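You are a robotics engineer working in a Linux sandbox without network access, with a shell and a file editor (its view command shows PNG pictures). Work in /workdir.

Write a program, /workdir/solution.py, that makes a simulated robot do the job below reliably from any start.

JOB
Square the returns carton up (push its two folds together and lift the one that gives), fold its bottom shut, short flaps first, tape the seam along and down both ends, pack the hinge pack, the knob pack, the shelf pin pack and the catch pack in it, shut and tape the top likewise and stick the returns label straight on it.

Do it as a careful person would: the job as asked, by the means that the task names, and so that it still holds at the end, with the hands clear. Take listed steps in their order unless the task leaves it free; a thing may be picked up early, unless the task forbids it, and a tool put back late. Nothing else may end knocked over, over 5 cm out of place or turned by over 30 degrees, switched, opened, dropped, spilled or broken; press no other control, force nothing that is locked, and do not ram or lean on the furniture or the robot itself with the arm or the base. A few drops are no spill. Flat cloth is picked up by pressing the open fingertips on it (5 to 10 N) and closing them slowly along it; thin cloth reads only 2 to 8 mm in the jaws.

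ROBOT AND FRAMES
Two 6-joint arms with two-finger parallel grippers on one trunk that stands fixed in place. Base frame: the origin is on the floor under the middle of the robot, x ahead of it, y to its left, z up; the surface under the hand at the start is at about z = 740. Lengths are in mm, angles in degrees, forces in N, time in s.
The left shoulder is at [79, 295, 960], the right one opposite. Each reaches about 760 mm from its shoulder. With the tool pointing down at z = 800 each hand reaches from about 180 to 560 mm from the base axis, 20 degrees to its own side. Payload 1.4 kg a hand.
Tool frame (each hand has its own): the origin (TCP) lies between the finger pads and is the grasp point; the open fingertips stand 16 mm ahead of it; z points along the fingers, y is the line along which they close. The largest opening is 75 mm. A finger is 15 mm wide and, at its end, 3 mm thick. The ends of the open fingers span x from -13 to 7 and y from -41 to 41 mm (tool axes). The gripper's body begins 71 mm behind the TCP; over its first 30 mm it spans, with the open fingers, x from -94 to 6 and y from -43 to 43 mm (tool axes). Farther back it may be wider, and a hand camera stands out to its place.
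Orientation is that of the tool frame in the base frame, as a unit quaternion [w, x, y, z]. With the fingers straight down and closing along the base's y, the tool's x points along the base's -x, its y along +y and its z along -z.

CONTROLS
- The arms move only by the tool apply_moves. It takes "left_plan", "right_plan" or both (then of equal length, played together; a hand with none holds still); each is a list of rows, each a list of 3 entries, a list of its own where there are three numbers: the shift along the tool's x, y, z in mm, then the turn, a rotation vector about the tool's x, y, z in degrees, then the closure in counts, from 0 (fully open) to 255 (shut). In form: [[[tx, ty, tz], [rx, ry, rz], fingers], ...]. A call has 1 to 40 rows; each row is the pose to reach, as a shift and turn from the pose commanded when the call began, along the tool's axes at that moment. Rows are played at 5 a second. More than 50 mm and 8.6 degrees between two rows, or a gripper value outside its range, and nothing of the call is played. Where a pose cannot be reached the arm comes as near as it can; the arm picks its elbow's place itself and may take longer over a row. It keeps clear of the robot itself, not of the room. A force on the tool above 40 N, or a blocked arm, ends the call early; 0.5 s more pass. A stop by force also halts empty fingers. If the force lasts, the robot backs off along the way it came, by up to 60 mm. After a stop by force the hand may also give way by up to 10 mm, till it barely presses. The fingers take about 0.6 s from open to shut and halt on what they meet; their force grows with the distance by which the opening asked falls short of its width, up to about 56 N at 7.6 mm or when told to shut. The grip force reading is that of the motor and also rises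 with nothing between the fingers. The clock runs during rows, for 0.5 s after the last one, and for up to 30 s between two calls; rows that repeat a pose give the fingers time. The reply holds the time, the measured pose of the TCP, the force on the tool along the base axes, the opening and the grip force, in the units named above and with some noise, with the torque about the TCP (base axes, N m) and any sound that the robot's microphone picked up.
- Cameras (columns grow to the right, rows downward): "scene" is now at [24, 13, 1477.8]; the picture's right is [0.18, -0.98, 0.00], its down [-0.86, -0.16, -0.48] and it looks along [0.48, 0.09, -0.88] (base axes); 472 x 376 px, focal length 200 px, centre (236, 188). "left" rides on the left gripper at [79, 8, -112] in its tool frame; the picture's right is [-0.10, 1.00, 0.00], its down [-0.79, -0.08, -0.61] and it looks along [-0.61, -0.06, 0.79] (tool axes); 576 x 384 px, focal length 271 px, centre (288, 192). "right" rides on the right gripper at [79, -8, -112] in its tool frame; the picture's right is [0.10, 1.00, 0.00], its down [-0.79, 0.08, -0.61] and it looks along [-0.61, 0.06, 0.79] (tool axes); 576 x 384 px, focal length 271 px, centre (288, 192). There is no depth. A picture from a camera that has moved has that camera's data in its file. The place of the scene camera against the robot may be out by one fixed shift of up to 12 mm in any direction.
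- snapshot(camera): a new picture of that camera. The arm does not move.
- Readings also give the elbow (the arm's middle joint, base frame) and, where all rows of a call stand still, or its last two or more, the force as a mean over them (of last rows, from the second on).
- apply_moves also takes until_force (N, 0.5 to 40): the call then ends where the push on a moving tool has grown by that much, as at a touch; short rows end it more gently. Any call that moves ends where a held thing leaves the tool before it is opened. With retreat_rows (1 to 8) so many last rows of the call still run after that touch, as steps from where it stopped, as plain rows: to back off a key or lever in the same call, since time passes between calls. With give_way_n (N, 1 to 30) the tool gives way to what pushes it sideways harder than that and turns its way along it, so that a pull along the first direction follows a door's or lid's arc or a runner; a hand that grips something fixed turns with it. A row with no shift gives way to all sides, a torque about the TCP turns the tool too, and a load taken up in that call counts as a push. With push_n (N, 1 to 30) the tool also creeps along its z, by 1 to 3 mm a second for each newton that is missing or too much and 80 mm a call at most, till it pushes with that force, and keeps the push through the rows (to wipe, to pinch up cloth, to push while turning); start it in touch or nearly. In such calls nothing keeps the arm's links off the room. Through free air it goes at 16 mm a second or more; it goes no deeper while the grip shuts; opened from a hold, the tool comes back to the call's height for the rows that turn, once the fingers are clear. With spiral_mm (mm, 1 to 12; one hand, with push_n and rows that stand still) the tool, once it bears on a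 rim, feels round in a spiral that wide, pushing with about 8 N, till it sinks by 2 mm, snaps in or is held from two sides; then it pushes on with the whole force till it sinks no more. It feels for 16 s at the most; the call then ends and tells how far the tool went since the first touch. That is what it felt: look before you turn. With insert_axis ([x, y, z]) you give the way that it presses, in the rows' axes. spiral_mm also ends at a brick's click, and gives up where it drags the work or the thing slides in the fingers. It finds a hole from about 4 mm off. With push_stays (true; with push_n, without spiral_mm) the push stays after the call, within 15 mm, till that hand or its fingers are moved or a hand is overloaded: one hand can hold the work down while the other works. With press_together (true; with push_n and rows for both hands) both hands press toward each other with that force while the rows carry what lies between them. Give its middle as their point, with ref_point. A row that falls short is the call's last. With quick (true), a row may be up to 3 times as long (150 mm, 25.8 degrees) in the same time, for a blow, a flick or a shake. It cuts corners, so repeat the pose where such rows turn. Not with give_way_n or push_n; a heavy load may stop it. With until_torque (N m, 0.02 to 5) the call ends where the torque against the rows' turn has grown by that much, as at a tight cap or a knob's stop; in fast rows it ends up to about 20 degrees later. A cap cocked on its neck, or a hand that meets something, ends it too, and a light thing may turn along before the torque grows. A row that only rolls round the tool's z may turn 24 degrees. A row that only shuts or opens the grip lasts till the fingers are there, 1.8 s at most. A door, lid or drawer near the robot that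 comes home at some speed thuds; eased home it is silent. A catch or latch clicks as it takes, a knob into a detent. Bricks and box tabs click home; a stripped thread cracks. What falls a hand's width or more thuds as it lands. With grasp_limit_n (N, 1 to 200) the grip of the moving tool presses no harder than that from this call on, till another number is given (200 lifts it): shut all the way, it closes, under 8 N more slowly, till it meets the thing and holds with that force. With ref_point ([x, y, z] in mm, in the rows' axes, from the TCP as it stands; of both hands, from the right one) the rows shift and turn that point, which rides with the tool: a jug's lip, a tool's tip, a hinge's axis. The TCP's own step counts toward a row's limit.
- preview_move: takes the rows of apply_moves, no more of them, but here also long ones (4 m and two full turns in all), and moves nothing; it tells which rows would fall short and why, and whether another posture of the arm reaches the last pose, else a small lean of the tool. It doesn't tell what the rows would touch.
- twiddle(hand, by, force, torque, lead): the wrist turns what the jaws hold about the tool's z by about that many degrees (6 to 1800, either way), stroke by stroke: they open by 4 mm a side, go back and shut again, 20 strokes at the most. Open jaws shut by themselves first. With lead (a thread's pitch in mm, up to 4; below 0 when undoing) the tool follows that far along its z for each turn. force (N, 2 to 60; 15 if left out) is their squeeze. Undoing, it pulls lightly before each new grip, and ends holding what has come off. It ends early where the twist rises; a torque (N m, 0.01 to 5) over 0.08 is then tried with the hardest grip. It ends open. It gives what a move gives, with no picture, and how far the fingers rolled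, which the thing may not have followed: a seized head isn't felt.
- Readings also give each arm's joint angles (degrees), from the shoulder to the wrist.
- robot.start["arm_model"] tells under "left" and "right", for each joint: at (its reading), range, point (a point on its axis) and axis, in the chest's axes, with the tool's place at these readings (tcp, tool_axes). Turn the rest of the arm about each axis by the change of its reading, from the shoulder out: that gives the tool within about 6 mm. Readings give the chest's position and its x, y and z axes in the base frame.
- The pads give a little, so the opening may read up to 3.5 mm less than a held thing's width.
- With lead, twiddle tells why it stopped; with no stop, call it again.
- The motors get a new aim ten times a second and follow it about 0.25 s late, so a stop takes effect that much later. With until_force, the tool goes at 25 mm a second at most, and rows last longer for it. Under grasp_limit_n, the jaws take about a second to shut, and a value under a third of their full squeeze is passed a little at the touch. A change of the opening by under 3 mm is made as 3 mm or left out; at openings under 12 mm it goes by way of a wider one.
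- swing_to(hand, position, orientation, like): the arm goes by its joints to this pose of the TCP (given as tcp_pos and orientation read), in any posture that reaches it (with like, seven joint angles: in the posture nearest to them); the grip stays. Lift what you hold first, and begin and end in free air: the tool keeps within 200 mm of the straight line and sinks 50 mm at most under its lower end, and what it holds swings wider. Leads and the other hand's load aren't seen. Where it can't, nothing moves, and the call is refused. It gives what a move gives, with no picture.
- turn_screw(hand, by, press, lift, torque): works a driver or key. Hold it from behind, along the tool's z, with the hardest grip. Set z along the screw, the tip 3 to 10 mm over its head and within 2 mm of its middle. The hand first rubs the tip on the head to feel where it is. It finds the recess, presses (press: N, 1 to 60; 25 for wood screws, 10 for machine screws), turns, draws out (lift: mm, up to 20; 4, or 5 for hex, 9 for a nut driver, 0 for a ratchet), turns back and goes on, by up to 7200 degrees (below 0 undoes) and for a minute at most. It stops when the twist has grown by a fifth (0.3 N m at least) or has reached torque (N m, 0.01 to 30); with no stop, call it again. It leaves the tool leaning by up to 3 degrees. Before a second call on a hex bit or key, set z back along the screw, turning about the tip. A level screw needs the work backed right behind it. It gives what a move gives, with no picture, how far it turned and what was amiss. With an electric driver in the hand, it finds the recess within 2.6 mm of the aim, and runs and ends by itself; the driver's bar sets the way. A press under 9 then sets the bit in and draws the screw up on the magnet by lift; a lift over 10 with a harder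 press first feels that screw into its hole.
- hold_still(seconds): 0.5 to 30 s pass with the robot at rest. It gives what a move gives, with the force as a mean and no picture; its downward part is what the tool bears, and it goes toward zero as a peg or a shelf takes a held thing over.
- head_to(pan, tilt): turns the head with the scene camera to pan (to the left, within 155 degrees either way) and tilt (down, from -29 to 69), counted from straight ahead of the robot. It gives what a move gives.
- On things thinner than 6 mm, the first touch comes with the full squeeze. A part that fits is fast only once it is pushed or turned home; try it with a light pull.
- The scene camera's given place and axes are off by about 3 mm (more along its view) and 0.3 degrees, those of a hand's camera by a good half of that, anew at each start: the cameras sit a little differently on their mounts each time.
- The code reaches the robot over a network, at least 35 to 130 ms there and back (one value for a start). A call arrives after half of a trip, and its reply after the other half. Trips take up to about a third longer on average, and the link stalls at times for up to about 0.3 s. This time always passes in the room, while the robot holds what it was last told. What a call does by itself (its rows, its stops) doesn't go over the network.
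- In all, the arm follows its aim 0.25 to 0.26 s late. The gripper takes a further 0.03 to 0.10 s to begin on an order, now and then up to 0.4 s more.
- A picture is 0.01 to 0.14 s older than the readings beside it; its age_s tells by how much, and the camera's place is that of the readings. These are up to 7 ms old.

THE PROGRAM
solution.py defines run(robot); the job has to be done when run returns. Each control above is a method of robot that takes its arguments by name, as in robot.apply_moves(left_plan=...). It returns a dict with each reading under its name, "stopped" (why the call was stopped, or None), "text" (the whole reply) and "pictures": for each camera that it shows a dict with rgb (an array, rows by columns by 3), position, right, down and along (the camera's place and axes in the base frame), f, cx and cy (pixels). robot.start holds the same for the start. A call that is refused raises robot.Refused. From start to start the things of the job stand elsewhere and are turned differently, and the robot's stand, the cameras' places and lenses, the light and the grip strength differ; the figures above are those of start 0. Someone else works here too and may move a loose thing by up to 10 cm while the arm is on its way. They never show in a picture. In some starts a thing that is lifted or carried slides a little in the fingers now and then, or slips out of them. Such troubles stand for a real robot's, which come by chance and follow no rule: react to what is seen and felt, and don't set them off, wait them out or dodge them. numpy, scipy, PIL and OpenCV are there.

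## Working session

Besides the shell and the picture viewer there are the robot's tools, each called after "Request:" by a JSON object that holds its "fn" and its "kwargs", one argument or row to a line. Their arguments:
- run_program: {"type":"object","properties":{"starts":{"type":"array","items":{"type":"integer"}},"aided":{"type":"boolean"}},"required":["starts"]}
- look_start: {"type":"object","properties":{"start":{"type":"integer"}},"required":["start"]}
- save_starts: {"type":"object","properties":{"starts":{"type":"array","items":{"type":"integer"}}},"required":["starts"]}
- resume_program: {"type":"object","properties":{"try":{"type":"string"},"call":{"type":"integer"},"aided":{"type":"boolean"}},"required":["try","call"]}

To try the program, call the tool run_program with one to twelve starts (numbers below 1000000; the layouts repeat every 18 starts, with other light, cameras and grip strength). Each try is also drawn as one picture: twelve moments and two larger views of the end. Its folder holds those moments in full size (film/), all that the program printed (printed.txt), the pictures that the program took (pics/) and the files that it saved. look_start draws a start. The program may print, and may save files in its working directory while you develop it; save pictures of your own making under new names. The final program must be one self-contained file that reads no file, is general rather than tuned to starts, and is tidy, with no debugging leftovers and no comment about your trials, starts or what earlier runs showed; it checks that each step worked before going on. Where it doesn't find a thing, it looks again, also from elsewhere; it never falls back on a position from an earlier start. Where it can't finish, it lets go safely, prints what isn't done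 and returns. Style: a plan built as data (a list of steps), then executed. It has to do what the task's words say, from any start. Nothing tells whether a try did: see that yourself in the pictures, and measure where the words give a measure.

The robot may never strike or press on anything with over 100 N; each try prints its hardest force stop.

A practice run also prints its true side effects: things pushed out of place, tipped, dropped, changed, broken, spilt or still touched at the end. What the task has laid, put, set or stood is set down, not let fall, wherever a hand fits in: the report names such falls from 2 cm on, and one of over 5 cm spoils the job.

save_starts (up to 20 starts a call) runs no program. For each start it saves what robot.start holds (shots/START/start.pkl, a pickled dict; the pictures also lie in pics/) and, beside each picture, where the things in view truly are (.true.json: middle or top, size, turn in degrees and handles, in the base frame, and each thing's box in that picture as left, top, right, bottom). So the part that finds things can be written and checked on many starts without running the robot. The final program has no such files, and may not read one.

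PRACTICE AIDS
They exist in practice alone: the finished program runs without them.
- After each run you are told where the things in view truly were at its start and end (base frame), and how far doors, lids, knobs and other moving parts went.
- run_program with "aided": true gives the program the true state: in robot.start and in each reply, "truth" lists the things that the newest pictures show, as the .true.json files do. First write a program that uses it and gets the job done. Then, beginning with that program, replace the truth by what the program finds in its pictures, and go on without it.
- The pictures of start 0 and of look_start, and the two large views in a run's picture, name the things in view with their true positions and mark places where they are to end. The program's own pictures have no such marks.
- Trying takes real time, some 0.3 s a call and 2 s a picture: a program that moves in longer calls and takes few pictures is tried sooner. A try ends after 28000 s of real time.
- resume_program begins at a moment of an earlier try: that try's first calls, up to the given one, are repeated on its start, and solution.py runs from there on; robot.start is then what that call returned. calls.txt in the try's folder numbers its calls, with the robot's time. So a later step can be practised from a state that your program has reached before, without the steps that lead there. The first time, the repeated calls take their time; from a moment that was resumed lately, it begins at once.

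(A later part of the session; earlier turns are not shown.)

Request:
{"fn": "run_program", "kwargs": {
  "starts": [36,39,41,43,45,46,50,53],
  "aided": true
}}

```text
start 36: the program ran to its end; ended at 1239 s after 742 calls; force stops 0; side effects: none; picture: runs/113_start36/film.png
truly, at the start (base frame, mm): returns carton middle [394.0, -97.0, 742.0], turned -74.0 degrees; hinge pack middle [396.0, 376.0, 760.0], turned -41.0 degrees; returns carton inside top [349.0, -110.0, 823.0], turned -74.0 degrees; knob pack middle [369.0, 116.0, 759.0], turned -6.0 degrees; shelf pin pack middle [284.0, 226.0, 755.0], turned -34.0 degrees; catch pack middle [513.0, 266.0, 757.0], turned 178.0 degrees; returns label middle [460.0, 149.0, 815.0], turned -90.0 degrees; returns carton left bottom flap middle [300.0, -93.0, 748.0], turned to 0.0 degrees (shut 90.0, open 0.0); returns carton front bottom flap middle [304.0, -123.0, 742.0], turned to 0.0 degrees (shut 90.0, open 0.0); returns carton left wall middle [386.0, -69.0, 748.0], turned to 2.0 degrees (shut 90.0, open 0.0); label feeder middle [486.0, 149.0, 777.0], turned -90.0 degrees; returns carton left top flap middle [472.0, -44.0, 748.0], turned to 0.0 degrees (shut 90.0, open 0.0); returns carton front top flap middle [485.0, -72.0, 742.0], turned to 0.0 degrees (shut 90.0, open 0.0); returns carton back bottom flap middle [348.0, -277.0, 751.0], turned to 0.0 degrees (shut 90.0, open 0.0); returns carton back wall middle [438.0, -251.0, 751.0], turned to 178.0 degrees (shut 90.0, open 0.0); returns carton back top flap middle [529.0, -225.0, 751.0], turned to 0.0 degrees (shut 90.0, open 0.0)
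truly, at the end (base frame, mm): returns carton middle [527.0, -141.0, 795.0], turned -87.0 degrees; returns label middle [407.0, -152.0, 850.0], turned -177.0 degrees
truly, parts that move: returns carton left bottom flap turns from 90 (shut) to 0 (open) degrees: 0 at the start, -0.2 to 145.4 on the way, 89.8 at the end; returns carton front bottom flap turns from 90 (shut) to 0 (open) degrees: 0 at the start, -9 to 90.3 on the way, 90 at the end; returns carton left wall turns from 90 (shut) to 0 (open) degrees: 2 at the start, 2 to 135 on the way, 89.9 at the end; returns carton left top flap turns from 90 (shut) to 0 (open) degrees: 0 at the start, -11.4 to 135.5 on the way, 90 at the end; returns carton front top flap turns from 90 (shut) to 0 (open) degrees: 0 at the start, -17.1 to 90.3 on the way, 90.2 at the end; returns carton back bottom flap turns from 90 (shut) to 0 (open) degrees: 0 at the start, -19.8 to 90.3 on the way, 90 at the end; returns carton back wall turns from 90 (shut) to 0 (open) degrees: 178 at the start, 45 to 178 on the way, 90.1 at the end; returns carton back top flap turns from 90 (shut) to 0 (open) degrees: 0 at the start, -0.1 to 90.3 on the way, 90.3 at the end

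start 39: the program ran to its end; ended at 607 s after 276 calls; force stops 0; side effects: none; picture: runs/113_start39/film.png
truly, at the start (base frame, mm): returns carton middle [341.0, -226.0, 742.0], turned -96.0 degrees; hinge pack middle [286.0, -1.0, 760.0], turned -114.0 degrees; returns carton inside top [294.0, -221.0, 823.0], turned -96.0 degrees; knob pack middle [285.0, 108.0, 759.0], turned -19.0 degrees; shelf pin pack middle [421.0, -38.0, 755.0], turned 47.0 degrees; catch pack middle [370.0, 232.0, 757.0], turned 30.0 degrees; returns label middle [526.0, 141.0, 815.0], turned -126.0 degrees; returns carton left wall middle [344.0, -196.0, 748.0], turned to 2.0 degrees (shut 90.0, open 0.0); returns carton left bottom flap middle [255.0, -187.0, 748.0], turned to 0.0 degrees (shut 90.0, open 0.0); returns carton front bottom flap middle [248.0, -217.0, 742.0], turned to 0.0 degrees (shut 90.0, open 0.0); returns carton left top flap middle [434.0, -205.0, 748.0], turned to 0.0 degrees (shut 90.0, open 0.0); returns carton front top flap middle [434.0, -236.0, 742.0], turned to 0.0 degrees (shut 90.0, open 0.0); returns carton back wall middle [325.0, -385.0, 751.0], turned to 178.0 degrees (shut 90.0, open 0.0); returns carton back bottom flap middle [232.0, -376.0, 751.0], turned to 0.0 degrees (shut 90.0, open 0.0); returns carton back top flap middle [418.0, -395.0, 751.0], turned to 0.0 degrees (shut 90.0, open 0.0); label feeder middle [547.0, 126.0, 777.0], turned -126.0 degrees
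truly, at the end (base frame, mm): returns carton back wall middle [327.0, -223.0, 895.0], turned to 111.2 degrees (shut 90.0, open 0.0); returns carton back bottom flap middle [237.0, -197.0, 894.0], turned to 1.6 degrees (shut 90.0, open 0.0)
truly, parts that move: returns carton left wall turns from 90 (shut) to 0 (open) degrees: 2 at the start, 2 to 135 on the way, 68.8 at the end; returns carton left bottom flap turns from 90 (shut) to 0 (open) degrees: 0 at the start, 0 to 1.8 on the way, 0.5 at the end; returns carton front bottom flap turns from 90 (shut) to 0 (open) degrees: 0 at the start, 0 to 5 on the way, 1.1 at the end; returns carton left top flap turns from 90 (shut) to 0 (open) degrees: 0 at the start, 0 to 0.1 on the way, 0.1 at the end; returns carton front top flap turns from 90 (shut) to 0 (open) degrees: 0 at the start, 0 to 0 on the way, 0 at the end; returns carton back wall turns from 90 (shut) to 0 (open) degrees: 178 at the start, 45 to 178 on the way, 111.2 at the end; returns carton back bottom flap turns from 90 (shut) to 0 (open) degrees: 0 at the start, -0.2 to 7 on the way, 1.6 at the end; returns carton back top flap turns from 90 (shut) to 0 (open) degrees: 0 at the start, 0 to 0.3 on the way, 0.3 at the end

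start 41: the program ran to its end; ended at 1179 s after 710 calls; force stops 0; side effects: none; picture: runs/113_start41/film.png
truly, at the start (base frame, mm): returns carton middle [393.0, -97.0, 742.0], turned -90.0 degrees; hinge pack middle [292.0, 218.0, 760.0], turned 31.0 degrees; returns carton inside top [346.0, -97.0, 823.0], turned -90.0 degrees; knob pack middle [344.0, 339.0, 759.0], turned 170.0 degrees; shelf pin pack middle [500.0, 291.0, 755.0], turned 85.0 degrees; catch pack middle [422.0, 123.0, 757.0], turned 173.0 degrees; returns label middle [558.0, 144.0, 815.0], turned -94.0 degrees; returns carton left bottom flap middle [304.0, -67.0, 748.0], turned to 0.0 degrees (shut 90.0, open 0.0); returns carton front bottom flap middle [300.0, -97.0, 742.0], turned to 0.0 degrees (shut 90.0, open 0.0); returns carton left wall middle [394.0, -67.0, 748.0], turned to 2.0 degrees (shut 90.0, open 0.0); returns carton back bottom flap middle [299.0, -257.0, 751.0], turned to 0.0 degrees (shut 90.0, open 0.0); returns carton left top flap middle [483.0, -67.0, 748.0], turned to 0.0 degrees (shut 90.0, open 0.0); returns carton back wall middle [393.0, -257.0, 751.0], turned to 178.0 degrees (shut 90.0, open 0.0); returns carton front top flap middle [487.0, -97.0, 742.0], turned to 0.0 degrees (shut 90.0, open 0.0); label feeder middle [583.0, 142.0, 777.0], turned -94.0 degrees; returns carton back top flap middle [487.0, -257.0, 751.0], turned to 0.0 degrees (shut 90.0, open 0.0)
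truly, at the end (base frame, mm): returns carton middle [523.0, -139.0, 795.0], turned -85.0 degrees; returns label middle [401.0, -148.0, 850.0], turned -175.0 degrees
truly, parts that move: returns carton left bottom flap turns from 90 (shut) to 0 (open) degrees: 0 at the start, -0.5 to 144.6 on the way, 89.8 at the end; returns carton front bottom flap turns from 90 (shut) to 0 (open) degrees: 0 at the start, -10.9 to 90.3 on the way, 90 at the end; returns carton left wall turns from 90 (shut) to 0 (open) degrees: 2 at the start, 2 to 135 on the way, 89.9 at the end; returns carton back bottom flap turns from 90 (shut) to 0 (open) degrees: 0 at the start, -19.7 to 90.3 on the way, 90 at the end; returns carton left top flap turns from 90 (shut) to 0 (open) degrees: 0 at the start, -0.5 to 134 on the way, 90 at the end; returns carton back wall turns from 90 (shut) to 0 (open) degrees: 178 at the start, 45 to 178 on the way, 90.1 at the end; returns carton front top flap turns from 90 (shut) to 0 (open) degrees: 0 at the start, -18 to 90.3 on the way, 90.2 at the end; returns carton back top flap turns from 90 (shut) to 0 (open) degrees: 0 at the start, -0.1 to 90.3 on the way, 90.3 at the end

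start 43: the program ran to its end; ended at 1240 s after 748 calls; force stops 1, the hardest at 40 N; side effects: none; picture: runs/113_start43/film.png
truly, at the start (base frame, mm): returns carton middle [357.0, -193.0, 742.0], turned -95.0 degrees; hinge pack middle [256.0, 36.0, 760.0], turned 85.0 degrees; returns carton inside top [310.0, -189.0, 823.0], turned -95.0 degrees; knob pack middle [262.0, 186.0, 759.0], turned -84.0 degrees; shelf pin pack middle [434.0, 249.0, 755.0], turned 84.0 degrees; catch pack middle [383.0, 123.0, 757.0], turned -157.0 degrees; returns label middle [527.0, 82.0, 815.0], turned -116.0 degrees; returns carton left bottom flap middle [269.0, -155.0, 748.0], turned to 0.0 degrees (shut 90.0, open 0.0); returns carton front bottom flap middle [263.0, -185.0, 742.0], turned to 0.0 degrees (shut 90.0, open 0.0); returns carton left wall middle [359.0, -163.0, 748.0], turned to 2.0 degrees (shut 90.0, open 0.0); returns carton back bottom flap middle [250.0, -344.0, 751.0], turned to 0.0 degrees (shut 90.0, open 0.0); returns carton left top flap middle [449.0, -170.0, 748.0], turned to 0.0 degrees (shut 90.0, open 0.0); label feeder middle [551.0, 70.0, 777.0], turned -116.0 degrees; returns carton front top flap middle [450.0, -200.0, 742.0], turned to 0.0 degrees (shut 90.0, open 0.0); returns carton back wall middle [344.0, -352.0, 751.0], turned to 178.0 degrees (shut 90.0, open 0.0); returns carton back top flap middle [437.0, -360.0, 751.0], turned to 0.0 degrees (shut 90.0, open 0.0)
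truly, at the end (base frame, mm): returns carton middle [517.0, -153.0, 795.0], turned -90.0 degrees; returns label middle [389.0, -153.0, 850.0], turned 179.0 degrees
truly, parts that move: returns carton left bottom flap turns from 90 (shut) to 0 (open) degrees: 0 at the start, -2.5 to 152.7 on the way, 89.8 at the end; returns carton front bottom flap turns from 90 (shut) to 0 (open) degrees: 0 at the start, -7.9 to 90.3 on the way, 90.1 at the end; returns carton left wall turns from 90 (shut) to 0 (open) degrees: 2 at the start, 2 to 135 on the way, 89.8 at the end; returns carton back bottom flap turns from 90 (shut) to 0 (open) degrees: 0 at the start, -19.5 to 90.3 on the way, 90.1 at the end; returns carton left top flap turns from 90 (shut) to 0 (open) degrees: 0 at the start, -11.8 to 134.2 on the way, 90 at the end; returns carton front top flap turns from 90 (shut) to 0 (open) degrees: 0 at the start, -2.2 to 90.3 on the way, 90.2 at the end; returns carton back wall turns from 90 (shut) to 0 (open) degrees: 178 at the start, 45 to 178 on the way, 90.2 at the end; returns carton back top flap turns from 90 (shut) to 0 (open) degrees: 0 at the start, -2.4 to 90.3 on the way, 90.3 at the end

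start 45: the program ran to its end; ended at 1267 s after 762 calls; force stops 0; side effects: rc gun is still touched; picture: runs/113_start45/film.png
truly, at the start (base frame, mm): returns carton middle [368.0, -105.0, 742.0], turned -84.0 degrees; hinge pack middle [299.0, 176.0, 760.0], turned 33.0 degrees; returns carton inside top [321.0, -110.0, 823.0], turned -84.0 degrees; knob pack middle [405.0, 278.0, 759.0], turned -152.0 degrees; shelf pin pack middle [564.0, -10.0, 755.0], turned -14.0 degrees; catch pack middle [417.0, 178.0, 757.0], turned 150.0 degrees; returns label middle [510.0, 120.0, 815.0], turned -90.0 degrees; returns carton left bottom flap middle [275.0, -85.0, 748.0], turned to 0.0 degrees (shut 90.0, open 0.0); returns carton left wall middle [365.0, -75.0, 748.0], turned to 2.0 degrees (shut 90.0, open 0.0); returns carton front bottom flap middle [275.0, -115.0, 742.0], turned to 0.0 degrees (shut 90.0, open 0.0); returns carton left top flap middle [454.0, -66.0, 748.0], turned to 0.0 degrees (shut 90.0, open 0.0); returns carton front top flap middle [461.0, -95.0, 742.0], turned to 0.0 degrees (shut 90.0, open 0.0); returns carton back bottom flap middle [292.0, -274.0, 751.0], turned to 0.0 degrees (shut 90.0, open 0.0); returns carton back wall middle [385.0, -264.0, 751.0], turned to 178.0 degrees (shut 90.0, open 0.0); returns carton back top flap middle [478.0, -254.0, 751.0], turned to 0.0 degrees (shut 90.0, open 0.0); label feeder middle [536.0, 120.0, 777.0], turned -90.0 degrees
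truly, at the end (base frame, mm): returns carton middle [528.0, -150.0, 795.0], turned -84.0 degrees; returns label middle [510.0, 120.0, 815.0], turned -90.0 degrees; red tape gun middle [418.0, 80.0, 1052.0], turned -92.0 degrees; label feeder middle [536.0, 120.0, 777.0], turned -90.0 degrees; returns carton left top flap middle [439.0, -87.0, 844.0], turned to 90.0 degrees (shut 90.0, open 0.0); returns carton back top flap middle [405.0, -162.0, 848.0], turned to 90.2 degrees (shut 90.0, open 0.0); returns carton left wall middle [435.0, -47.0, 795.0], turned to 89.9 degrees (shut 90.0, open 0.0); returns carton front top flap middle [487.0, -154.0, 848.0], turned to 90.3 degrees (shut 90.0, open 0.0); returns carton right top flap middle [453.0, -229.0, 844.0], turned to 90.0 degrees (shut 90.0, open 0.0); returns carton back wall middle [365.0, -167.0, 795.0], turned to 90.1 degrees (shut 90.0, open 0.0); returns carton right wall middle [457.0, -270.0, 795.0], turned to 89.9 degrees (shut 90.0, open 0.0)
truly, parts that move: returns carton left bottom flap turns from 90 (shut) to 0 (open) degrees: 0 at the start, -1.6 to 147.5 on the way, 89.8 at the end; returns carton left wall turns from 90 (shut) to 0 (open) degrees: 2 at the start, 2 to 135 on the way, 89.9 at the end; returns carton front bottom flap turns from 90 (shut) to 0 (open) degrees: 0 at the start, -8.6 to 90.3 on the way, 90.1 at the end; returns carton left top flap turns from 90 (shut) to 0 (open) degrees: 0 at the start, -0.1 to 135.7 on the way, 90 at the end; returns carton front top flap turns from 90 (shut) to 0 (open) degrees: 0 at the start, -17 to 90.3 on the way, 90.3 at the end; returns carton back bottom flap turns from 90 (shut) to 0 (open) degrees: 0 at the start, -20.3 to 90.3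 on the way, 90.1 at the end; returns carton back wall turns from 90 (shut) to 0 (open) degrees: 178 at the start, 45 to 178 on the way, 90.1 at the end; returns carton back top flap turns from 90 (shut) to 0 (open) degrees: 0 at the start, -0.3 to 90.3 on the way, 90.2 at the end

start 46: the program ran to its end; ended at 815 s after 462 calls; force stops 1, the hardest at 40 N; side effects: none; picture: runs/113_start46/film.png
truly, at the start (base frame, mm): returns carton middle [330.0, -20.0, 742.0], turned -90.0 degrees; hinge pack middle [223.0, 143.0, 760.0], turned -3.0 degrees; returns carton inside top [283.0, -20.0, 823.0], turned -90.0 degrees; knob pack middle [196.0, 262.0, 759.0], turned 83.0 degrees; shelf pin pack middle [373.0, 201.0, 755.0], turned -99.0 degrees; catch pack middle [342.0, 317.0, 757.0], turned 166.0 degrees; returns label middle [460.0, 220.0, 815.0], turned -90.0 degrees; returns carton left bottom flap middle [240.0, 10.0, 748.0], turned to 0.0 degrees (shut 90.0, open 0.0); returns carton front bottom flap middle [236.0, -20.0, 742.0], turned to 0.0 degrees (shut 90.0, open 0.0); returns carton left wall middle [330.0, 10.0, 748.0], turned to 2.0 degrees (shut 90.0, open 0.0); returns carton back bottom flap middle [236.0, -180.0, 751.0], turned to 0.0 degrees (shut 90.0, open 0.0); returns carton back wall middle [330.0, -180.0, 751.0], turned to 178.0 degrees (shut 90.0, open 0.0); returns carton left top flap middle [420.0, 10.0, 748.0], turned to 0.0 degrees (shut 90.0, open 0.0); returns carton front top flap middle [424.0, -20.0, 742.0], turned to 0.0 degrees (shut 90.0, open 0.0); returns carton back top flap middle [424.0, -180.0, 751.0], turned to 0.0 degrees (shut 90.0, open 0.0); label feeder middle [486.0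, 220.0, 777.0], turned -90.0 degrees
truly, at the end (base frame, mm): knob pack middle [196.0, 262.0, 759.0], turned 83.0 degrees; shelf pin pack middle [373.0, 201.0, 755.0], turned -99.0 degrees; catch pack middle [342.0, 317.0, 757.0], turned 166.0 degrees
truly, parts that move: returns carton left bottom flap turns from 90 (shut) to 0 (open) degrees: 0 at the start, -0.2 to 144.1 on the way, 89.9 at the end; returns carton front bottom flap turns from 90 (shut) to 0 (open) degrees: 0 at the start, -10.2 to 90.3 on the way, 90.2 at the end; returns carton left wall turns from 90 (shut) to 0 (open) degrees: 2 at the start, 2 to 135 on the way, 88.2 at the end; returns carton back bottom flap turns from 90 (shut) to 0 (open) degrees: 0 at the start, -19.2 to 90.3 on the way, 90.2 at the end; returns carton back wall turns from 90 (shut) to 0 (open) degrees: 178 at the start, 45 to 178 on the way, 91.8 at the end; returns carton left top flap turns from 90 (shut) to 0 (open) degrees: 0 at the start, 0 to 0 on the way, 0 at the end; returns carton front top flap turns from 90 (shut) to 0 (open) degrees: 0 at the start, -17.4 to 1.9 on the way, -5.9 at the end; returns carton back top flap turns from 90 (shut) to 0 (open) degrees: 0 at the start, 0 to 3.2 on the way, 0.8 at the end

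start 50: the program ran to its end; ended at 1339 s after 771 calls; force stops 0; side effects: none; picture: runs/113_start50/film.png
truly, at the start (base frame, mm): returns carton middle [373.0, -15.0, 742.0], turned -86.0 degrees; hinge pack middle [339.0, 206.0, 760.0], turned -103.0 degrees; returns carton inside top [326.0, -18.0, 823.0], turned -86.0 degrees; knob pack middle [314.0, 393.0, 759.0], turned 15.0 degrees; shelf pin pack middle [447.0, 179.0, 755.0], turned -89.0 degrees; catch pack middle [496.0, 285.0, 757.0], turned -33.0 degrees; returns label middle [565.0, 155.0, 815.0], turned -82.0 degrees; returns carton front bottom flap middle [279.0, -21.0, 742.0], turned to 0.0 degrees (shut 90.0, open 0.0); returns carton left bottom flap middle [281.0, 9.0, 748.0], turned to 0.0 degrees (shut 90.0, open 0.0); returns carton back bottom flap middle [290.0, -181.0, 751.0], turned to 0.0 degrees (shut 90.0, open 0.0); returns carton left wall middle [371.0, 15.0, 748.0], turned to 2.0 degrees (shut 90.0, open 0.0); returns carton back wall middle [384.0, -174.0, 751.0], turned to 178.0 degrees (shut 90.0, open 0.0); returns carton left top flap middle [461.0, 21.0, 748.0], turned to 0.0 degrees (shut 90.0, open 0.0); returns carton front top flap middle [467.0, -8.0, 742.0], turned to 0.0 degrees (shut 90.0, open 0.0); returns carton back top flap middle [478.0, -168.0, 751.0], turned to 0.0 degrees (shut 90.0, open 0.0); label feeder middle [591.0, 159.0, 777.0], turned -82.0 degrees
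truly, at the end (base frame, mm): returns carton middle [526.0, -167.0, 795.0], turned -89.0 degrees; returns label middle [402.0, -166.0, 850.0], turned -178.0 degrees
truly, parts that move: returns carton front bottom flap turns from 90 (shut) to 0 (open) degrees: 0 at the start, -9.7 to 90.3 on the way, 90 at the end; returns carton left bottom flap turns from 90 (shut) to 0 (open) degrees: 0 at the start, -0.4 to 152.2 on the way, 89.8 at the end; returns carton back bottom flap turns from 90 (shut) to 0 (open) degrees: 0 at the start, -11.8 to 90.3 on the way, 90 at the end; returns carton left wall turns from 90 (shut) to 0 (open) degrees: 2 at the start, 2 to 135 on the way, 89.9 at the end; returns carton back wall turns from 90 (shut) to 0 (open) degrees: 178 at the start, 45 to 178 on the way, 90.1 at the end; returns carton left top flap turns from 90 (shut) to 0 (open) degrees: 0 at the start, -0.2 to 135.7 on the way, 90 at the end; returns carton front top flap turns from 90 (shut) to 0 (open) degrees: 0 at the start, -16.7 to 90.3 on the way, 90.2 at the end; returns carton back top flap turns from 90 (shut) to 0 (open) degrees: 0 at the start, -0.5 to 90.3 on the way, 90.2 at the end

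start 53: the program ran to its end; ended at 306 s after 145 calls; force stops 0; side effects: none; picture: runs/113_start53/film.png
truly, at the start (base frame, mm): returns carton middle [382.0, -141.0, 742.0], turned -71.0 degrees; hinge pack middle [343.0, 158.0, 760.0], turned -8.0 degrees; returns carton inside top [338.0, -157.0, 823.0], turned -71.0 degrees; knob pack middle [276.0, 292.0, 759.0], turned 48.0 degrees; shelf pin pack middle [328.0, 34.0, 755.0], turned -152.0 degrees; catch pack middle [548.0, 212.0, 757.0], turned -28.0 degrees; returns label middle [488.0, 95.0, 815.0], turned -88.0 degrees; returns carton left bottom flap middle [287.0, -142.0, 748.0], turned to 0.0 degrees (shut 90.0, open 0.0); returns carton left wall middle [372.0, -113.0, 748.0], turned to 2.0 degrees (shut 90.0, open 0.0); returns carton front bottom flap middle [293.0, -172.0, 742.0], turned to 0.0 degrees (shut 90.0, open 0.0); label feeder middle [514.0, 96.0, 777.0], turned -88.0 degrees; returns carton left top flap middle [457.0, -83.0, 748.0], turned to 0.0 degrees (shut 90.0, open 0.0); returns carton front top flap middle [471.0, -110.0, 742.0], turned to 0.0 degrees (shut 90.0, open 0.0); returns carton back bottom flap middle [346.0, -323.0, 751.0], turned to 0.0 degrees (shut 90.0, open 0.0); returns carton back wall middle [434.0, -292.0, 751.0], turned to 178.0 degrees (shut 90.0, open 0.0); returns carton back top flap middle [523.0, -261.0, 751.0], turned to 0.0 degrees (shut 90.0, open 0.0)
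truly, at the end (base frame, mm): returns carton middle [361.0, -44.0, 762.0], turned -147.0 degrees; returns carton back top flap middle [391.0, -164.0, 903.0], turned to 0.2 degrees (shut 90.0, open 0.0)
truly, parts that move: returns carton left bottom flap turns from 90 (shut) to 0 (open) degrees: 0 at the start, 0 to 0 on the way, 0 at the end; returns carton left wall turns from 90 (shut) to 0 (open) degrees: 2 at the start, 2 to 135 on the way, 76.4 at the end; returns carton front bottom flap turns from 90 (shut) to 0 (open) degrees: 0 at the start, 0 to 1.1 on the way, 0.6 at the end; returns carton left top flap turns from 90 (shut) to 0 (open) degrees: 0 at the start, 0 to 0 on the way, -0 at the end; returns carton front top flap turns from 90 (shut) to 0 (open) degrees: 0 at the start, 0 to 2 on the way, 2 at the end; returns carton back bottom flap turns from 90 (shut) to 0 (open) degrees: 0 at the start, -13.9 to 0 on the way, -0.3 at the end; returns carton back wall turns from 90 (shut) to 0 (open) degrees: 178 at the start, 45 to 178 on the way, 103.6 at the end; returns carton back top flap turns from 90 (shut) to 0 (open) degrees: 0 at the start, 0 to 0.2 on the way, 0.2 at the end
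```

```bash
cd /workdir; ./sm 8 170
```

```text
## 113_start36
  (square@ 88) NOWAY from 290 298 1304 room 28 {}
  NOWAY to 274 -136 905 room 12 {'carton': 5, 'trunk': 2}
  stand it bottom up: no free way for the left hand
  look 97 s 0.80 carton 423 -135 821 y-92 [0 3 -2 2 -1] ERR 3 -10 -2|-1 0 0 [-3 0 0 2 0] moved 8 1
  (crease_long@ 198) look 218 slr 0.79 tape g 468 -322 1026 y-120 ERR 2 -1 -3|48 -76 -38 tilt88 moved 6 1
  (stow shelf pin pack@ 444) look 466 sr 0.44 catch  411 12 772 y-34 ERR -28 1 16|0 0 -78 moved 38 79
  look 468 s 0.74 catch  440 10 758 y43 ERR -0 -1 0|0 0 -1 moved 62 2
  pack the catch pack: the catch pack had to be looked for
  (crease_long@ 595) look 615 slr 0.77 tape g 465 -348 947 y-135 ERR 1 -0 -2|37 -81 -33 tilt88 moved 6 1
  (aside@ 740) END 740 1236 done
## 113_start39
  (make_room@ 69) look 89 slr 0.61 carton 381 -267 746 y-95 [88 0 0 0 0] ERR 0 -3 1|-1 0 -0 [0 0 0 0 0] moved 2 1
  (slide@ 97) look 120 slr 0.68 carton 384 -263 746 y-90 [88 0 0 0 0] ERR 2 -0 -0|-1 0 -0 [-0 0 0 -0 0] moved 108 4
  square the carton up: the carton has not stayed square
  (recovered@ 126) look 132 slr 0.62 carton 384 -262 746 y-90 [88 0 0 0 0] ERR 2 0 1|-1 0 -0 [0 0 0 -0 0] moved 1 0
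  (slide@ 168) square the carton up: the carton has not stayed square
  (square@ 221) stand it bottom up: a move was cut short: stopped in row 7 (left hand): the held thing left the tool; the commanded pose is now the measured one
  look 237 s 0.68 carton 336 -217 819 y-105 [-1 8 -17 4 8] ERR -5 -28 -2|-1 0 0 [-18 0 0 4 0] moved 52 16
  (recovered@ 237) CLOSER 2 stand the carton up
  look 240 sl 0.72 carton 309 -213 820 y-106 [1 6 -16 14 8] ERR -15 -25 -15|2 10 -1 [-18 6 -17 7 3] moved 27 1
  stand it bottom up: the carton has moved
  look 247 s 0.69 carton 327 -227 816 y-106 [-3 4 -25 10 14] ERR -8 -35 -3|-1 0 0 [-24 0 0 9 0] moved 23 0
  (recovered@ 247) CLOSER 2 stand the carton up
  stand it bottom up: no hand has room to stand the carton up
  look 254 s 0.70 carton 324 -230 812 y-106 [-5 5 -29 1 18] ERR -11 -38 -7|-1 0 0 [-27 0 0 -0 0] moved 6 0
  (recovered@ 254) CLOSER 2 stand the carton up
  stand it bottom up: no hand has room to stand the carton up
  (recovered@ 261) stand it bottom up: no hand has room to stand the carton up
  (free_hands@ 274) END 274 604 NOT DONE stand it bottom up
## 113_start41
  (square@ 75) look 91 sl 0.64 carton 431 -100 873 y-77 [14 -4 3 -7 2] ERR -1 6 -1|0 0 1 [-3 -4 3 2 2] moved 20 5
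  (crease_long@ 178) look 198 slr 0.77 tape g 488 -319 1026 y-121 ERR 1 0 -2|50 -74 -36 tilt88 moved 6 2
  (stow knob pack@ 388) look 400 sl 0.83 shelf  378 0 815 y151 ERR 2 -2 -7|0 0 1 tilt1 moved 1 0
  (crease_long@ 563) look 583 slr 0.77 tape g 468 -351 949 y-140 ERR 1 -0 -2|35 -81 -29 tilt87 moved 7 2
  slip 8 2 gap 21.8/55
  (aside@ 708) END 708 1176 done
## 113_start43
  (slide@ 65) square the carton up: a move was cut short: stopped in row 12 (right hand): the force on the tool passed its limit at 40 N (the readings are from after the stop); the com
  look 82 s 0.69 carton 417 -195 746 y-91 [88 0 0 0 0] moved 23 1
  (crease_long@ 234) look 254 slr 0.76 tape g 445 -359 1028 y-127 ERR 1 -1 -3|43 -80 -44 tilt88 moved 5 1
  (tape@ 320) look 367 sl 0.65 carton 408 -250 795 y-70 [-1 1 -0 -0 4] ERR -0 -1 0|0 0 -1 [1 1 -2 -0 2] moved 31 18
  (stow knob pack@ 425) look 463 sr 0.58 shelf  403 -310 764 y-70 ERR -2 -0 2|0 0 0 moved 3 0
  (crease_long@ 602) look 622 slr 0.76 tape g 437 -355 948 y-132 ERR -0 0 -2|34 -83 -36 tilt88 moved 4 1
  (take_label@ 700) look 704 slr 0.62 carton 432 -150 795 y-90 [0 90 90 90 90] ERR -2 -0 -0|0 0 -1 [0 0 0 -0 -0] moved 3 0
  (aside@ 746) END 746 1237 done
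## 113_start45
  (shift 134@ 246) look 266 slr 0.79 tape g 475 -340 1033 y-67 ERR 2 -0 -3|87 -46 -68 tilt90 moved 3 1
  (tape@ 334) look 339 slr 0.62 carton 409 -152 874 y-77 [-0 90 90 90 90] ERR -1 -0 0|0 0 2 [-1 0 0 -0 -0] moved 2 1
  (stow hinge pack@ 417) look 439 sr 0.78 knob p 335 126 759 y-60 ERR 1 -1 0|0 0 -0 moved 80 1
  pack the knob pack: the knob pack has moved
  (stow knob pack@ 467) slip 8 2 gap 44.5/20
  (crease_long@ 642) look 662 slr 0.78 tape g 463 -353 946 y-106 ERR 1 -0 -1|57 -74 -53 tilt89 moved 4 1
  tape the top: a move was cut short: out of reach
  tape the top: a move was cut short: out of reach
  tape the top: a move was cut short: out of reach
  take the hands away: a move was cut short: out of reach
  take the hands away: a move was cut short: out of reach
  take the hands away: a move was cut short: out of reach
  END 760 1264 NOT DONE tape the top
## 113_start46
  (slide@ 68) square the carton up: a move was cut short: stopped in row 14 (right hand): the force on the tool passed its limit at 40 N (the readings are from after the stop); the com
  look 85 s 0.79 carton 407 -176 746 y-93 [88 0 0 0 0] moved 22 0
  (crease_long@ 212) look 232 slr 0.77 tape g 477 -320 1027 y-111 ERR 2 -1 -3|58 -70 -45 tilt88 moved 6 1
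  (stow hinge pack@ 385) pack the knob pack: a move was cut short: out of reach
  (recovered@ 401) pack the knob pack: a move was cut short: out of reach
  pack the knob pack: a move was cut short: out of reach
  (free_hands@ 460) END 460 812 NOT DONE pack the knob pack
## 113_start50
  (shift 134@ 219) look 239 slr 0.78 tape g 456 -325 1025 y-115 ERR 3 -0 -3|49 -77 -44 tilt88 moved 6 1
  (turn_over@ 350) pack the hinge pack: the left hand has missed the hinge pack
  (recovered@ 364) look 367 sl 0.68 hinge  357 258 760 y-104 ERR 0 -1 0|0 0 -0 moved 59 1
  pack the hinge pack: the hinge pack has moved
  (crease_long@ 626) look 646 slr 0.78 tape g 439 -372 946 y-103 ERR 1 -1 -3|57 -76 -58 tilt89 moved 9 2
  slip 8 2 gap 21.9/53
  (take_label@ 723) look 727 slr 0.62 carton 433 -168 795 y-89 [2 90 90 90 90] ERR -0 -3 -0|0 0 -1 [2 0 0 -0 -0] moved 2 0
  (aside@ 769) END 769 1336 done
## 113_start53
  (square@ 88) look 93 sl 0.79 carton 420 -193 823 y-95 [-2 7 1 1 1] ERR -3 -12 -0|-1 0 1 [-6 7 1 1 1] moved 10 1
  stand it bottom up: a move was cut short: stopped in row 7 (left hand): the held thing left the tool; the commanded pose is now the measured one
  look 103 s 0.51 carton 349 -94 823 y-149 [-1 -2 10 3 1] ERR -5 -29 -17|-9 -3 -2 [-15 0 0 0 0] moved 122 54
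  look 104 s 0.71 carton 726 -140 823 y-93 [0 11 2 -1 16] ERR 371 -75 -17|-6 -7 54 [-13 0 0 0 0] moved 311 2
  stand it bottom up: the carton had to be looked for
  look 111 s 0.73 carton 724 -140 823 y-93 [0 12 1 -2 17] ERR 369 -75 -16|-6 -7 54 [-13 0 0 0 0] moved 1 0
  (recovered@ 111) CLOSER 2 stand the carton up
  stand it bottom up: no hand has room to stand the carton up
  (recovered@ 118) CLOSER 2 stand the carton up
  stand it bottom up: no hand has room to stand the carton up
  (recovered@ 125) CLOSER 2 stand the carton up
  stand it bottom up: no hand has room to stand the carton up
  (recovered@ 132) look 135 sl 0.55 carton 368 -83 818 y-149 [11 3 9 2 1] ERR 14 -18 -22|-9 -3 -2 [-2 2 9 3 0] moved 359 56
  stand it bottom up: the carton had to be looked for
  (free_hands@ 143) END 143 303 NOT DONE stand it bottom up
```

```bash
cd /workdir; sed -n '/== make_room/,$p' runs/113_start39/log.txt | cut -c1-210 | head -64; echo; sed -n '/== slide/,$p' runs/113_start53/log.txt | cut -c1-210 | head -24
```

```text
== make_room at call 69, clock 156, real 275, cpu 36
   look 70 s 0.71 carton 331 -304 746 y-97 [88 0 0 0 0] moved 1 0
   look 75 slr 0.67 carton 333 -304 746 y-96 [88 0 0 0 0] ERR 1 -0 0|-1 0 -0 [0 0 0 0 0] moved 1 0
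   look 83 slr 0.66 carton 382 -266 746 y-95 [88 0 0 0 0] ERR 2 -2 1|-1 0 -1 [0 0 0 0 0] moved 6 2
   look 89 slr 0.61 carton 381 -267 746 y-95 [88 0 0 0 0] ERR 0 -3 1|-1 0 -0 [0 0 0 0 0] moved 2 1
   look 97 slr 0.63 carton 381 -263 746 y-95 [88 0 0 0 0] ERR 1 -1 1|-1 0 -0 [0 0 0 0 0] moved 3 1
== slide at call 97, clock 205, real 355, cpu 49
   look 102 slr 0.68 carton 382 -264 746 y-94 [88 0 0 0 0] ERR 1 -2 0|-1 0 0 [0 0 0 0 0] moved 1 0
   ## floor -11.1 -0.9 1.8 F -0 1 13 | -2 3 1
   look 120 slr 0.68 carton 384 -263 746 y-90 [88 0 0 0 0] ERR 2 -0 -0|-1 0 -0 [-0 0 0 -0 0] moved 108 4
square the carton up: the carton has not stayed square
   look 126 s 0.69 carton 384 -263 746 y-90 [88 0 0 0 0] moved 1 0
== recovered at call 126, clock 282, real 450, cpu 62
   look 127 s 0.71 carton 385 -263 746 y-90 [88 0 0 0 0] moved 1 0
   look 132 slr 0.62 carton 384 -262 746 y-90 [88 0 0 0 0] ERR 2 0 1|-1 0 -0 [0 0 0 -0 0] moved 1 0
   look 140 slr 0.63 carton 386 -262 746 y-96 [88 0 0 0 0] ERR 1 -3 1|-1 0 -0 [0 0 0 -0 0] moved 7 1
   look 146 slr 0.65 carton 386 -259 746 y-95 [88 0 0 0 0] ERR 2 0 0|-1 0 0 [0 0 0 -0 0] moved 3 0
   look 154 slr 0.67 carton 385 -260 746 y-95 [88 0 0 0 0] ERR 1 -2 0|-1 0 -0 [0 0 0 -0 0] moved 5 1
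   look 160 slr 0.62 carton 384 -260 746 y-95 [88 0 0 0 0] ERR 1 -1 0|-1 0 0 [0 0 0 -0 0] moved 1 0
   look 168 slr 0.63 carton 385 -261 746 y-94 [88 0 0 0 0] ERR 3 -2 1|-1 0 -0 [0 0 0 -0 0] moved 6 0
== slide at call 168, clock 354, real 571, cpu 83
   look 173 slr 0.69 carton 384 -262 746 y-94 [88 0 0 0 0] ERR 2 -3 0|-1 0 -0 [-0 0 0 -0 0] moved 1 0
   ## floor -11.8 -2.1 1.0 F -2 3 11 | -0 0 2
   look 191 slr 0.68 carton 387 -263 746 y-90 [88 0 0 0 0] ERR 1 -0 -0|-1 0 -0 [-0 -0 -0 -0 -0] moved 110 4
square the carton up: the carton has not stayed square
   look 197 s 0.69 carton 387 -263 746 y-91 [88 0 0 0 0] moved 0 0
== recovered at call 197, clock 440, real 686, cpu 102
   look 198 s 0.69 carton 387 -263 746 y-91 [88 0 0 0 0] moved 0 0
== slide at call 198, clock 440, real 687, cpu 102
   look 203 slr 0.68 carton 387 -263 746 y-90 [88 0 0 0 0] ERR 1 -0 -0|-1 0 -0 [-0 -0 -0 -0 -0] moved 0 0
   ## floor -11.6 -1.5 1.6 F -2 4 12 | -2 2 2
   look 221 slr 0.66 carton 386 -193 823 y-90 [5 0 -11 1 1] ERR 2 -2 -1|-1 -0 -0 [0 0 -12 1 0] moved 8 1
== square at call 221, clock 494, real 811, cpu 121
STEP 3 stand it bottom up 221
  grip l stand the carton up: cost 65 room 12 14 23 38 58 36 36 34 32 32 clear 6 4 18 15 15 15 15 15 13 27
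   look 226 sl 0.71 carton 383 -195 822 y-90 [4 3 -6 -3 2] ERR -2 -3 -2|-1 -0 0 [-0 3 -8 -3 2] moved 4 0
[229] l p=297 -168 1025 e=-0 0 -0|0 0 0 F=-1 -1 -2 g=0/44 q=59 13 124 -43 68 -46
    STOP 229 stopped in row 7 (left hand): the held thing left the tool; the commanded pose is now the measured one
stand it bottom up: a move was cut short: stopped in row 7 (left hand): the held thing left the tool; the commanded pose is now the measured one
    anchor left 3 -2 5 -> 1 -1 2 False
   look 237 s 0.68 carton 336 -217 819 y-105 [-1 8 -17 4 8] ERR -5 -28 -2|-1 0 0 [-18 0 0 4 0] moved 52 16
== recovered at call 237, clock 544, real 865, cpu 126
  CLOSER 2 stand the carton up
  grip l stand the carton up: cost 69 room 16 20 31 39 50 38 37 35 32 16 clear 3 20 39 33 31 31 31 30 26 48
   look 240 sl 0.72 carton 309 -213 820 y-106 [1 6 -16 14 8] ERR -15 -25 -15|2 10 -1 [-18 6 -17 7 3] moved 27 1
stand it bottom up: the carton has moved
   look 247 s 0.69 carton 327 -227 816 y-106 [-3 4 -25 10 14] ERR -8 -35 -3|-1 0 0 [-24 0 0 9 0] moved 23 0
== recovered at call 247, clock 570, real 899, cpu 131
  CLOSER 2 stand the carton up
  grip l stand the carton up: cost 1090 room 16 19 30 40 50 38 37 35 33 17 clear 0 17 46 41 39 39 39 38 35 45
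stand it bottom up: no hand has room to stand the carton up
   look 254 s 0.70 carton 324 -230 812 y-106 [-5 5 -29 1 18] ERR -11 -38 -7|-1 0 0 [-27 0 0 -0 0] moved 6 0
== recovered at call 254, clock 578, real 907, cpu 132
  CLOSER 2 stand the carton up
  grip l stand the carton up: cost 1130 room 14 18 29 39 51 38 37 35 33 18 clear -4 12 51 46 44 44 44 43 41 43
stand it bottom up: no hand has room to stand the carton up
   look 261 s 0.69 carton 323 -233 810 y-106 [-7 9 -31 -1 19] ERR -12 -40 -9|-1 0 0 [-28 0 0 -3 0] moved 3 0
== recovered at call 261, clock 587, real 916, cpu 133
  CLOSER 2 stand the carton up
  grip l stand the carton up: cost 1119 room 16 19 29 43 53 39 38 36 29 12 clear -3 10 51 48 42 42 42 38 34 28
stand it bottom up: no hand has room to stand the carton up
   look 268 s 0.69 carton 323 -235 809 y-106 [-8 10 -38 -1 20] ERR -11 -43 -10|-1 0 -0 [-29 0 0 -3 0] moved 2 0
== recovered at call 268, clock 595, real 924, cpu 134
  CLOSER 2 stand the carton up

== slide at call 65, clock 145, real 278, cpu 41
   look 70 slr 0.70 carton 417 -256 746 y-94 [88 0 0 0 0] ERR 1 -2 0|-1 0 -0 [-0 0 0 0 0] moved 2 0
   ## floor -13.4 -1.4 0.5 F -2 3 14 | -3 3 2
   look 88 slr 0.71 carton 422 -184 823 y-96 [4 1 2 0 3] ERR -0 -2 -1|-1 0 0 [1 1 2 0 0] moved 6 2
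== square at call 88, clock 201, real 371, cpu 43
STEP 3 stand it bottom up 88
  grip l stand the carton up: cost 37 room 16 19 26 45 57 42 44 38 30 14 clear 13 7 29 28 27 28 28 27 25 31
   look 93 sl 0.79 carton 420 -193 823 y-95 [-2 7 1 1 1] ERR -3 -12 -0|-1 0 1 [-6 7 1 1 1] moved 10 1
[95] l p=312 -175 935 e=0 0 0|0 0 0 F=1 -2 -2 g=3/53 q=61 32 128 -62 74 -72
    STOP 95 stopped in row 7 (left hand): the held thing left the tool; the commanded pose is now the measured one
stand it bottom up: a move was cut short: stopped in row 7 (left hand): the held thing left the tool; the commanded pose is now the measured one
    anchor left 2 -0 7 -> -0 -1 1 False
   look 103 s 0.51 carton 349 -94 823 y-149 [-1 -2 10 3 1] ERR -5 -29 -17|-9 -3 -2 [-15 0 0 0 0] moved 122 54
   look 104 s 0.71 carton 726 -140 823 y-93 [0 11 2 -1 16] ERR 371 -75 -17|-6 -7 54 [-13 0 0 0 0] moved 311 2
stand it bottom up: the carton had to be looked for
   look 111 s 0.73 carton 724 -140 823 y-93 [0 12 1 -2 17] ERR 369 -75 -16|-6 -7 54 [-13 0 0 0 0] moved 1 0
== recovered at call 111, clock 247, real 436, cpu 54
  CLOSER 2 stand the carton up
  grip l stand the carton up: cost 1057 room 28 26 26 26 1 35 34 32 30 30 clear 25 16 16 16 16 17 17 16 16 47
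stand it bottom up: no hand has room to stand the carton up
   look 118 s 0.72 carton 723 -139 824 y-93 [1 12 2 -2 17] ERR 368 -74 -16|-6 -7 54 [-13 0 0 0 0] moved 1 0
== recovered at call 118, clock 255, real 444, cpu 54
  CLOSER 2 stand the carton up
  grip l stand the carton up: cost 1053 room 28 26 26 26 2 35 34 32 30 30 clear 25 16 16 16 16 17 17 17 17 47
```

View /workdir/runs/113_start53/film.png

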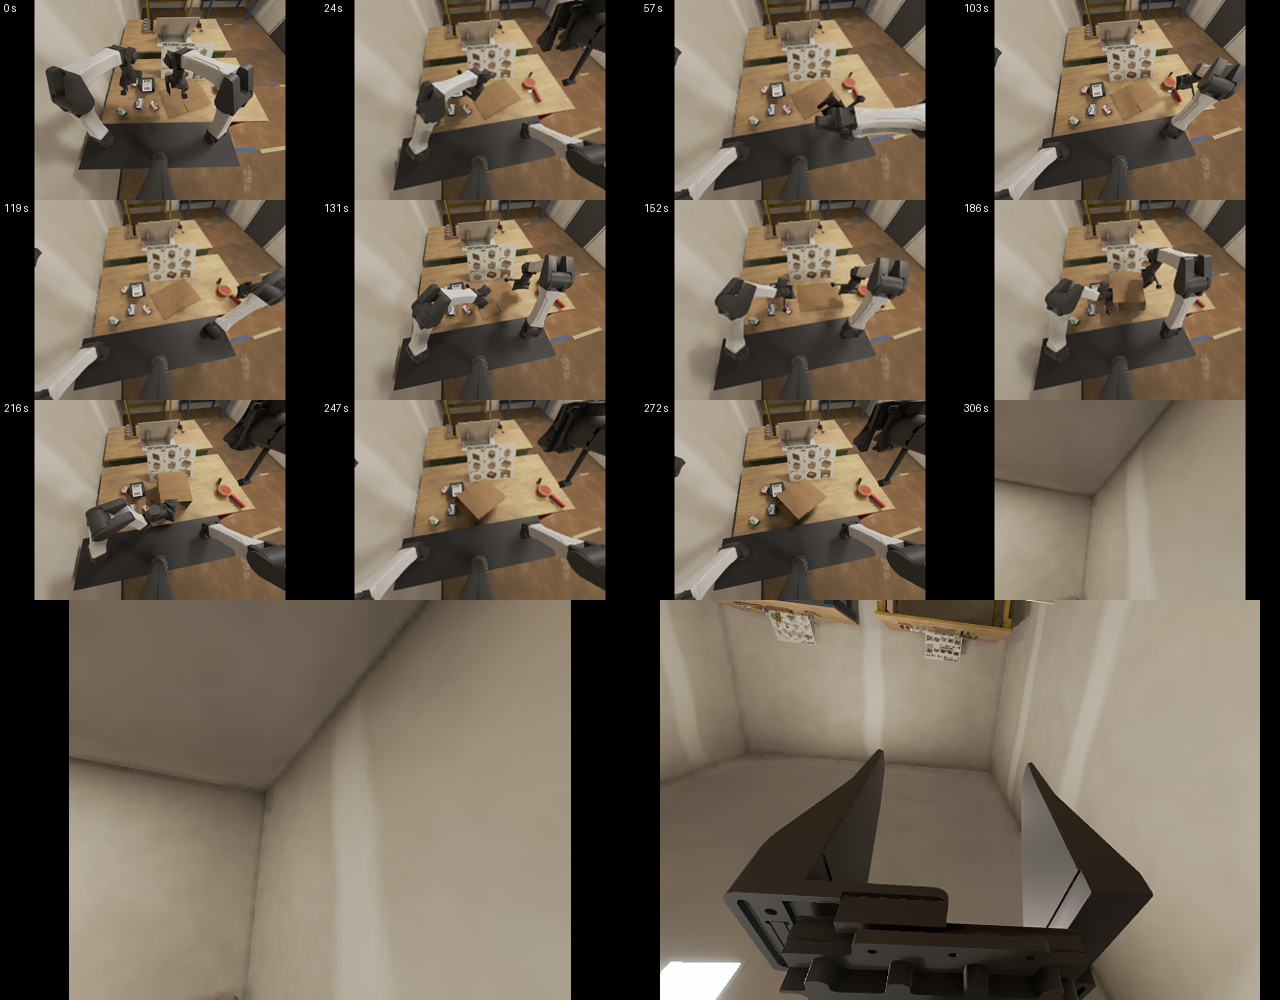

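```bash
cd /workdir; sed -n '88,100p' runs/113_start53/calls.txt | cut -c1-330; sed -n '224,232p' runs/113_start39/calls.txt | cut -c1-330; ls runs/113_start53/pics | tail -40 | tr '\n' ' '; ls runs/113_start53/film; cat dev/mos.py; cat runs/113_start53/printed.txt | head
```

```text
88 201.0 s snapshot
89 204.9 s apply_moves
90 208.0 s apply_moves
91 216.0 s apply_moves
92 216.1 s snapshot
93 216.2 s snapshot
94 218.2 s apply_moves
95 220.2 s apply_moves
96 221.6 s apply_moves
97 223.2 s apply_moves
98 224.5 s apply_moves
99 226.1 s apply_moves
100 230.3 s apply_moves
224 524.7 s apply_moves
225 524.8 s snapshot
226 525.0 s snapshot
227 527.0 s apply_moves
228 530.2 s apply_moves
229 532.1 s apply_moves
230 533.5 s apply_moves
231 535.1 s apply_moves
232 536.4 s apply_moves
078_left.json 078_left.png 079_right.json 079_right.png 083_scene.json 083_scene.png 084_left.json 084_left.png 085_right.json 085_right.png 105_scene.json 105_scene.png 106_left.json 106_left.png 107_right.json 107_right.png 112_scene.json 112_scene.png 113_left.json 113_left.png 124_scene.json 124_scene.png 125_scene.json 125_scene.png 133_scene.json 133_scene.png 140_scene.json 140_scene.png 147_scene.json 147_scene.png 154_scene.json 154_scene.png 156_scene.json 156_scene.png 157_left.json 157_left.png 159_scene.json 159_scene.png 166_scene.json 166_scene.png 00_0s.png
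01_24s.png
02_57s.png
03_103s.png
04_119s.png
05_131s.png
06_152s.png
07_186s.png
08_216s.png
09_247s.png
10_272s.png
11_306s.png
# mos.py out files... : mosaic, 2 columns
import sys,cv2,numpy as np
ims=[cv2.resize(cv2.imread(f),(576,384)) for f in sys.argv[1:]]
ims+=[0*ims[0]]*(len(ims)%2)
cv2.imwrite('/tmp/a.png',np.vstack([np.hstack(ims[k:k+2]) for k in range(0,len(ims),2)]))
```

```bash
cd /workdir/runs/113_start53; python3 ../../dev/mos.py pics/113_left.png film/08_216s.png pics/124_scene.png pics/157_left.png
```

```text
(no output)
```

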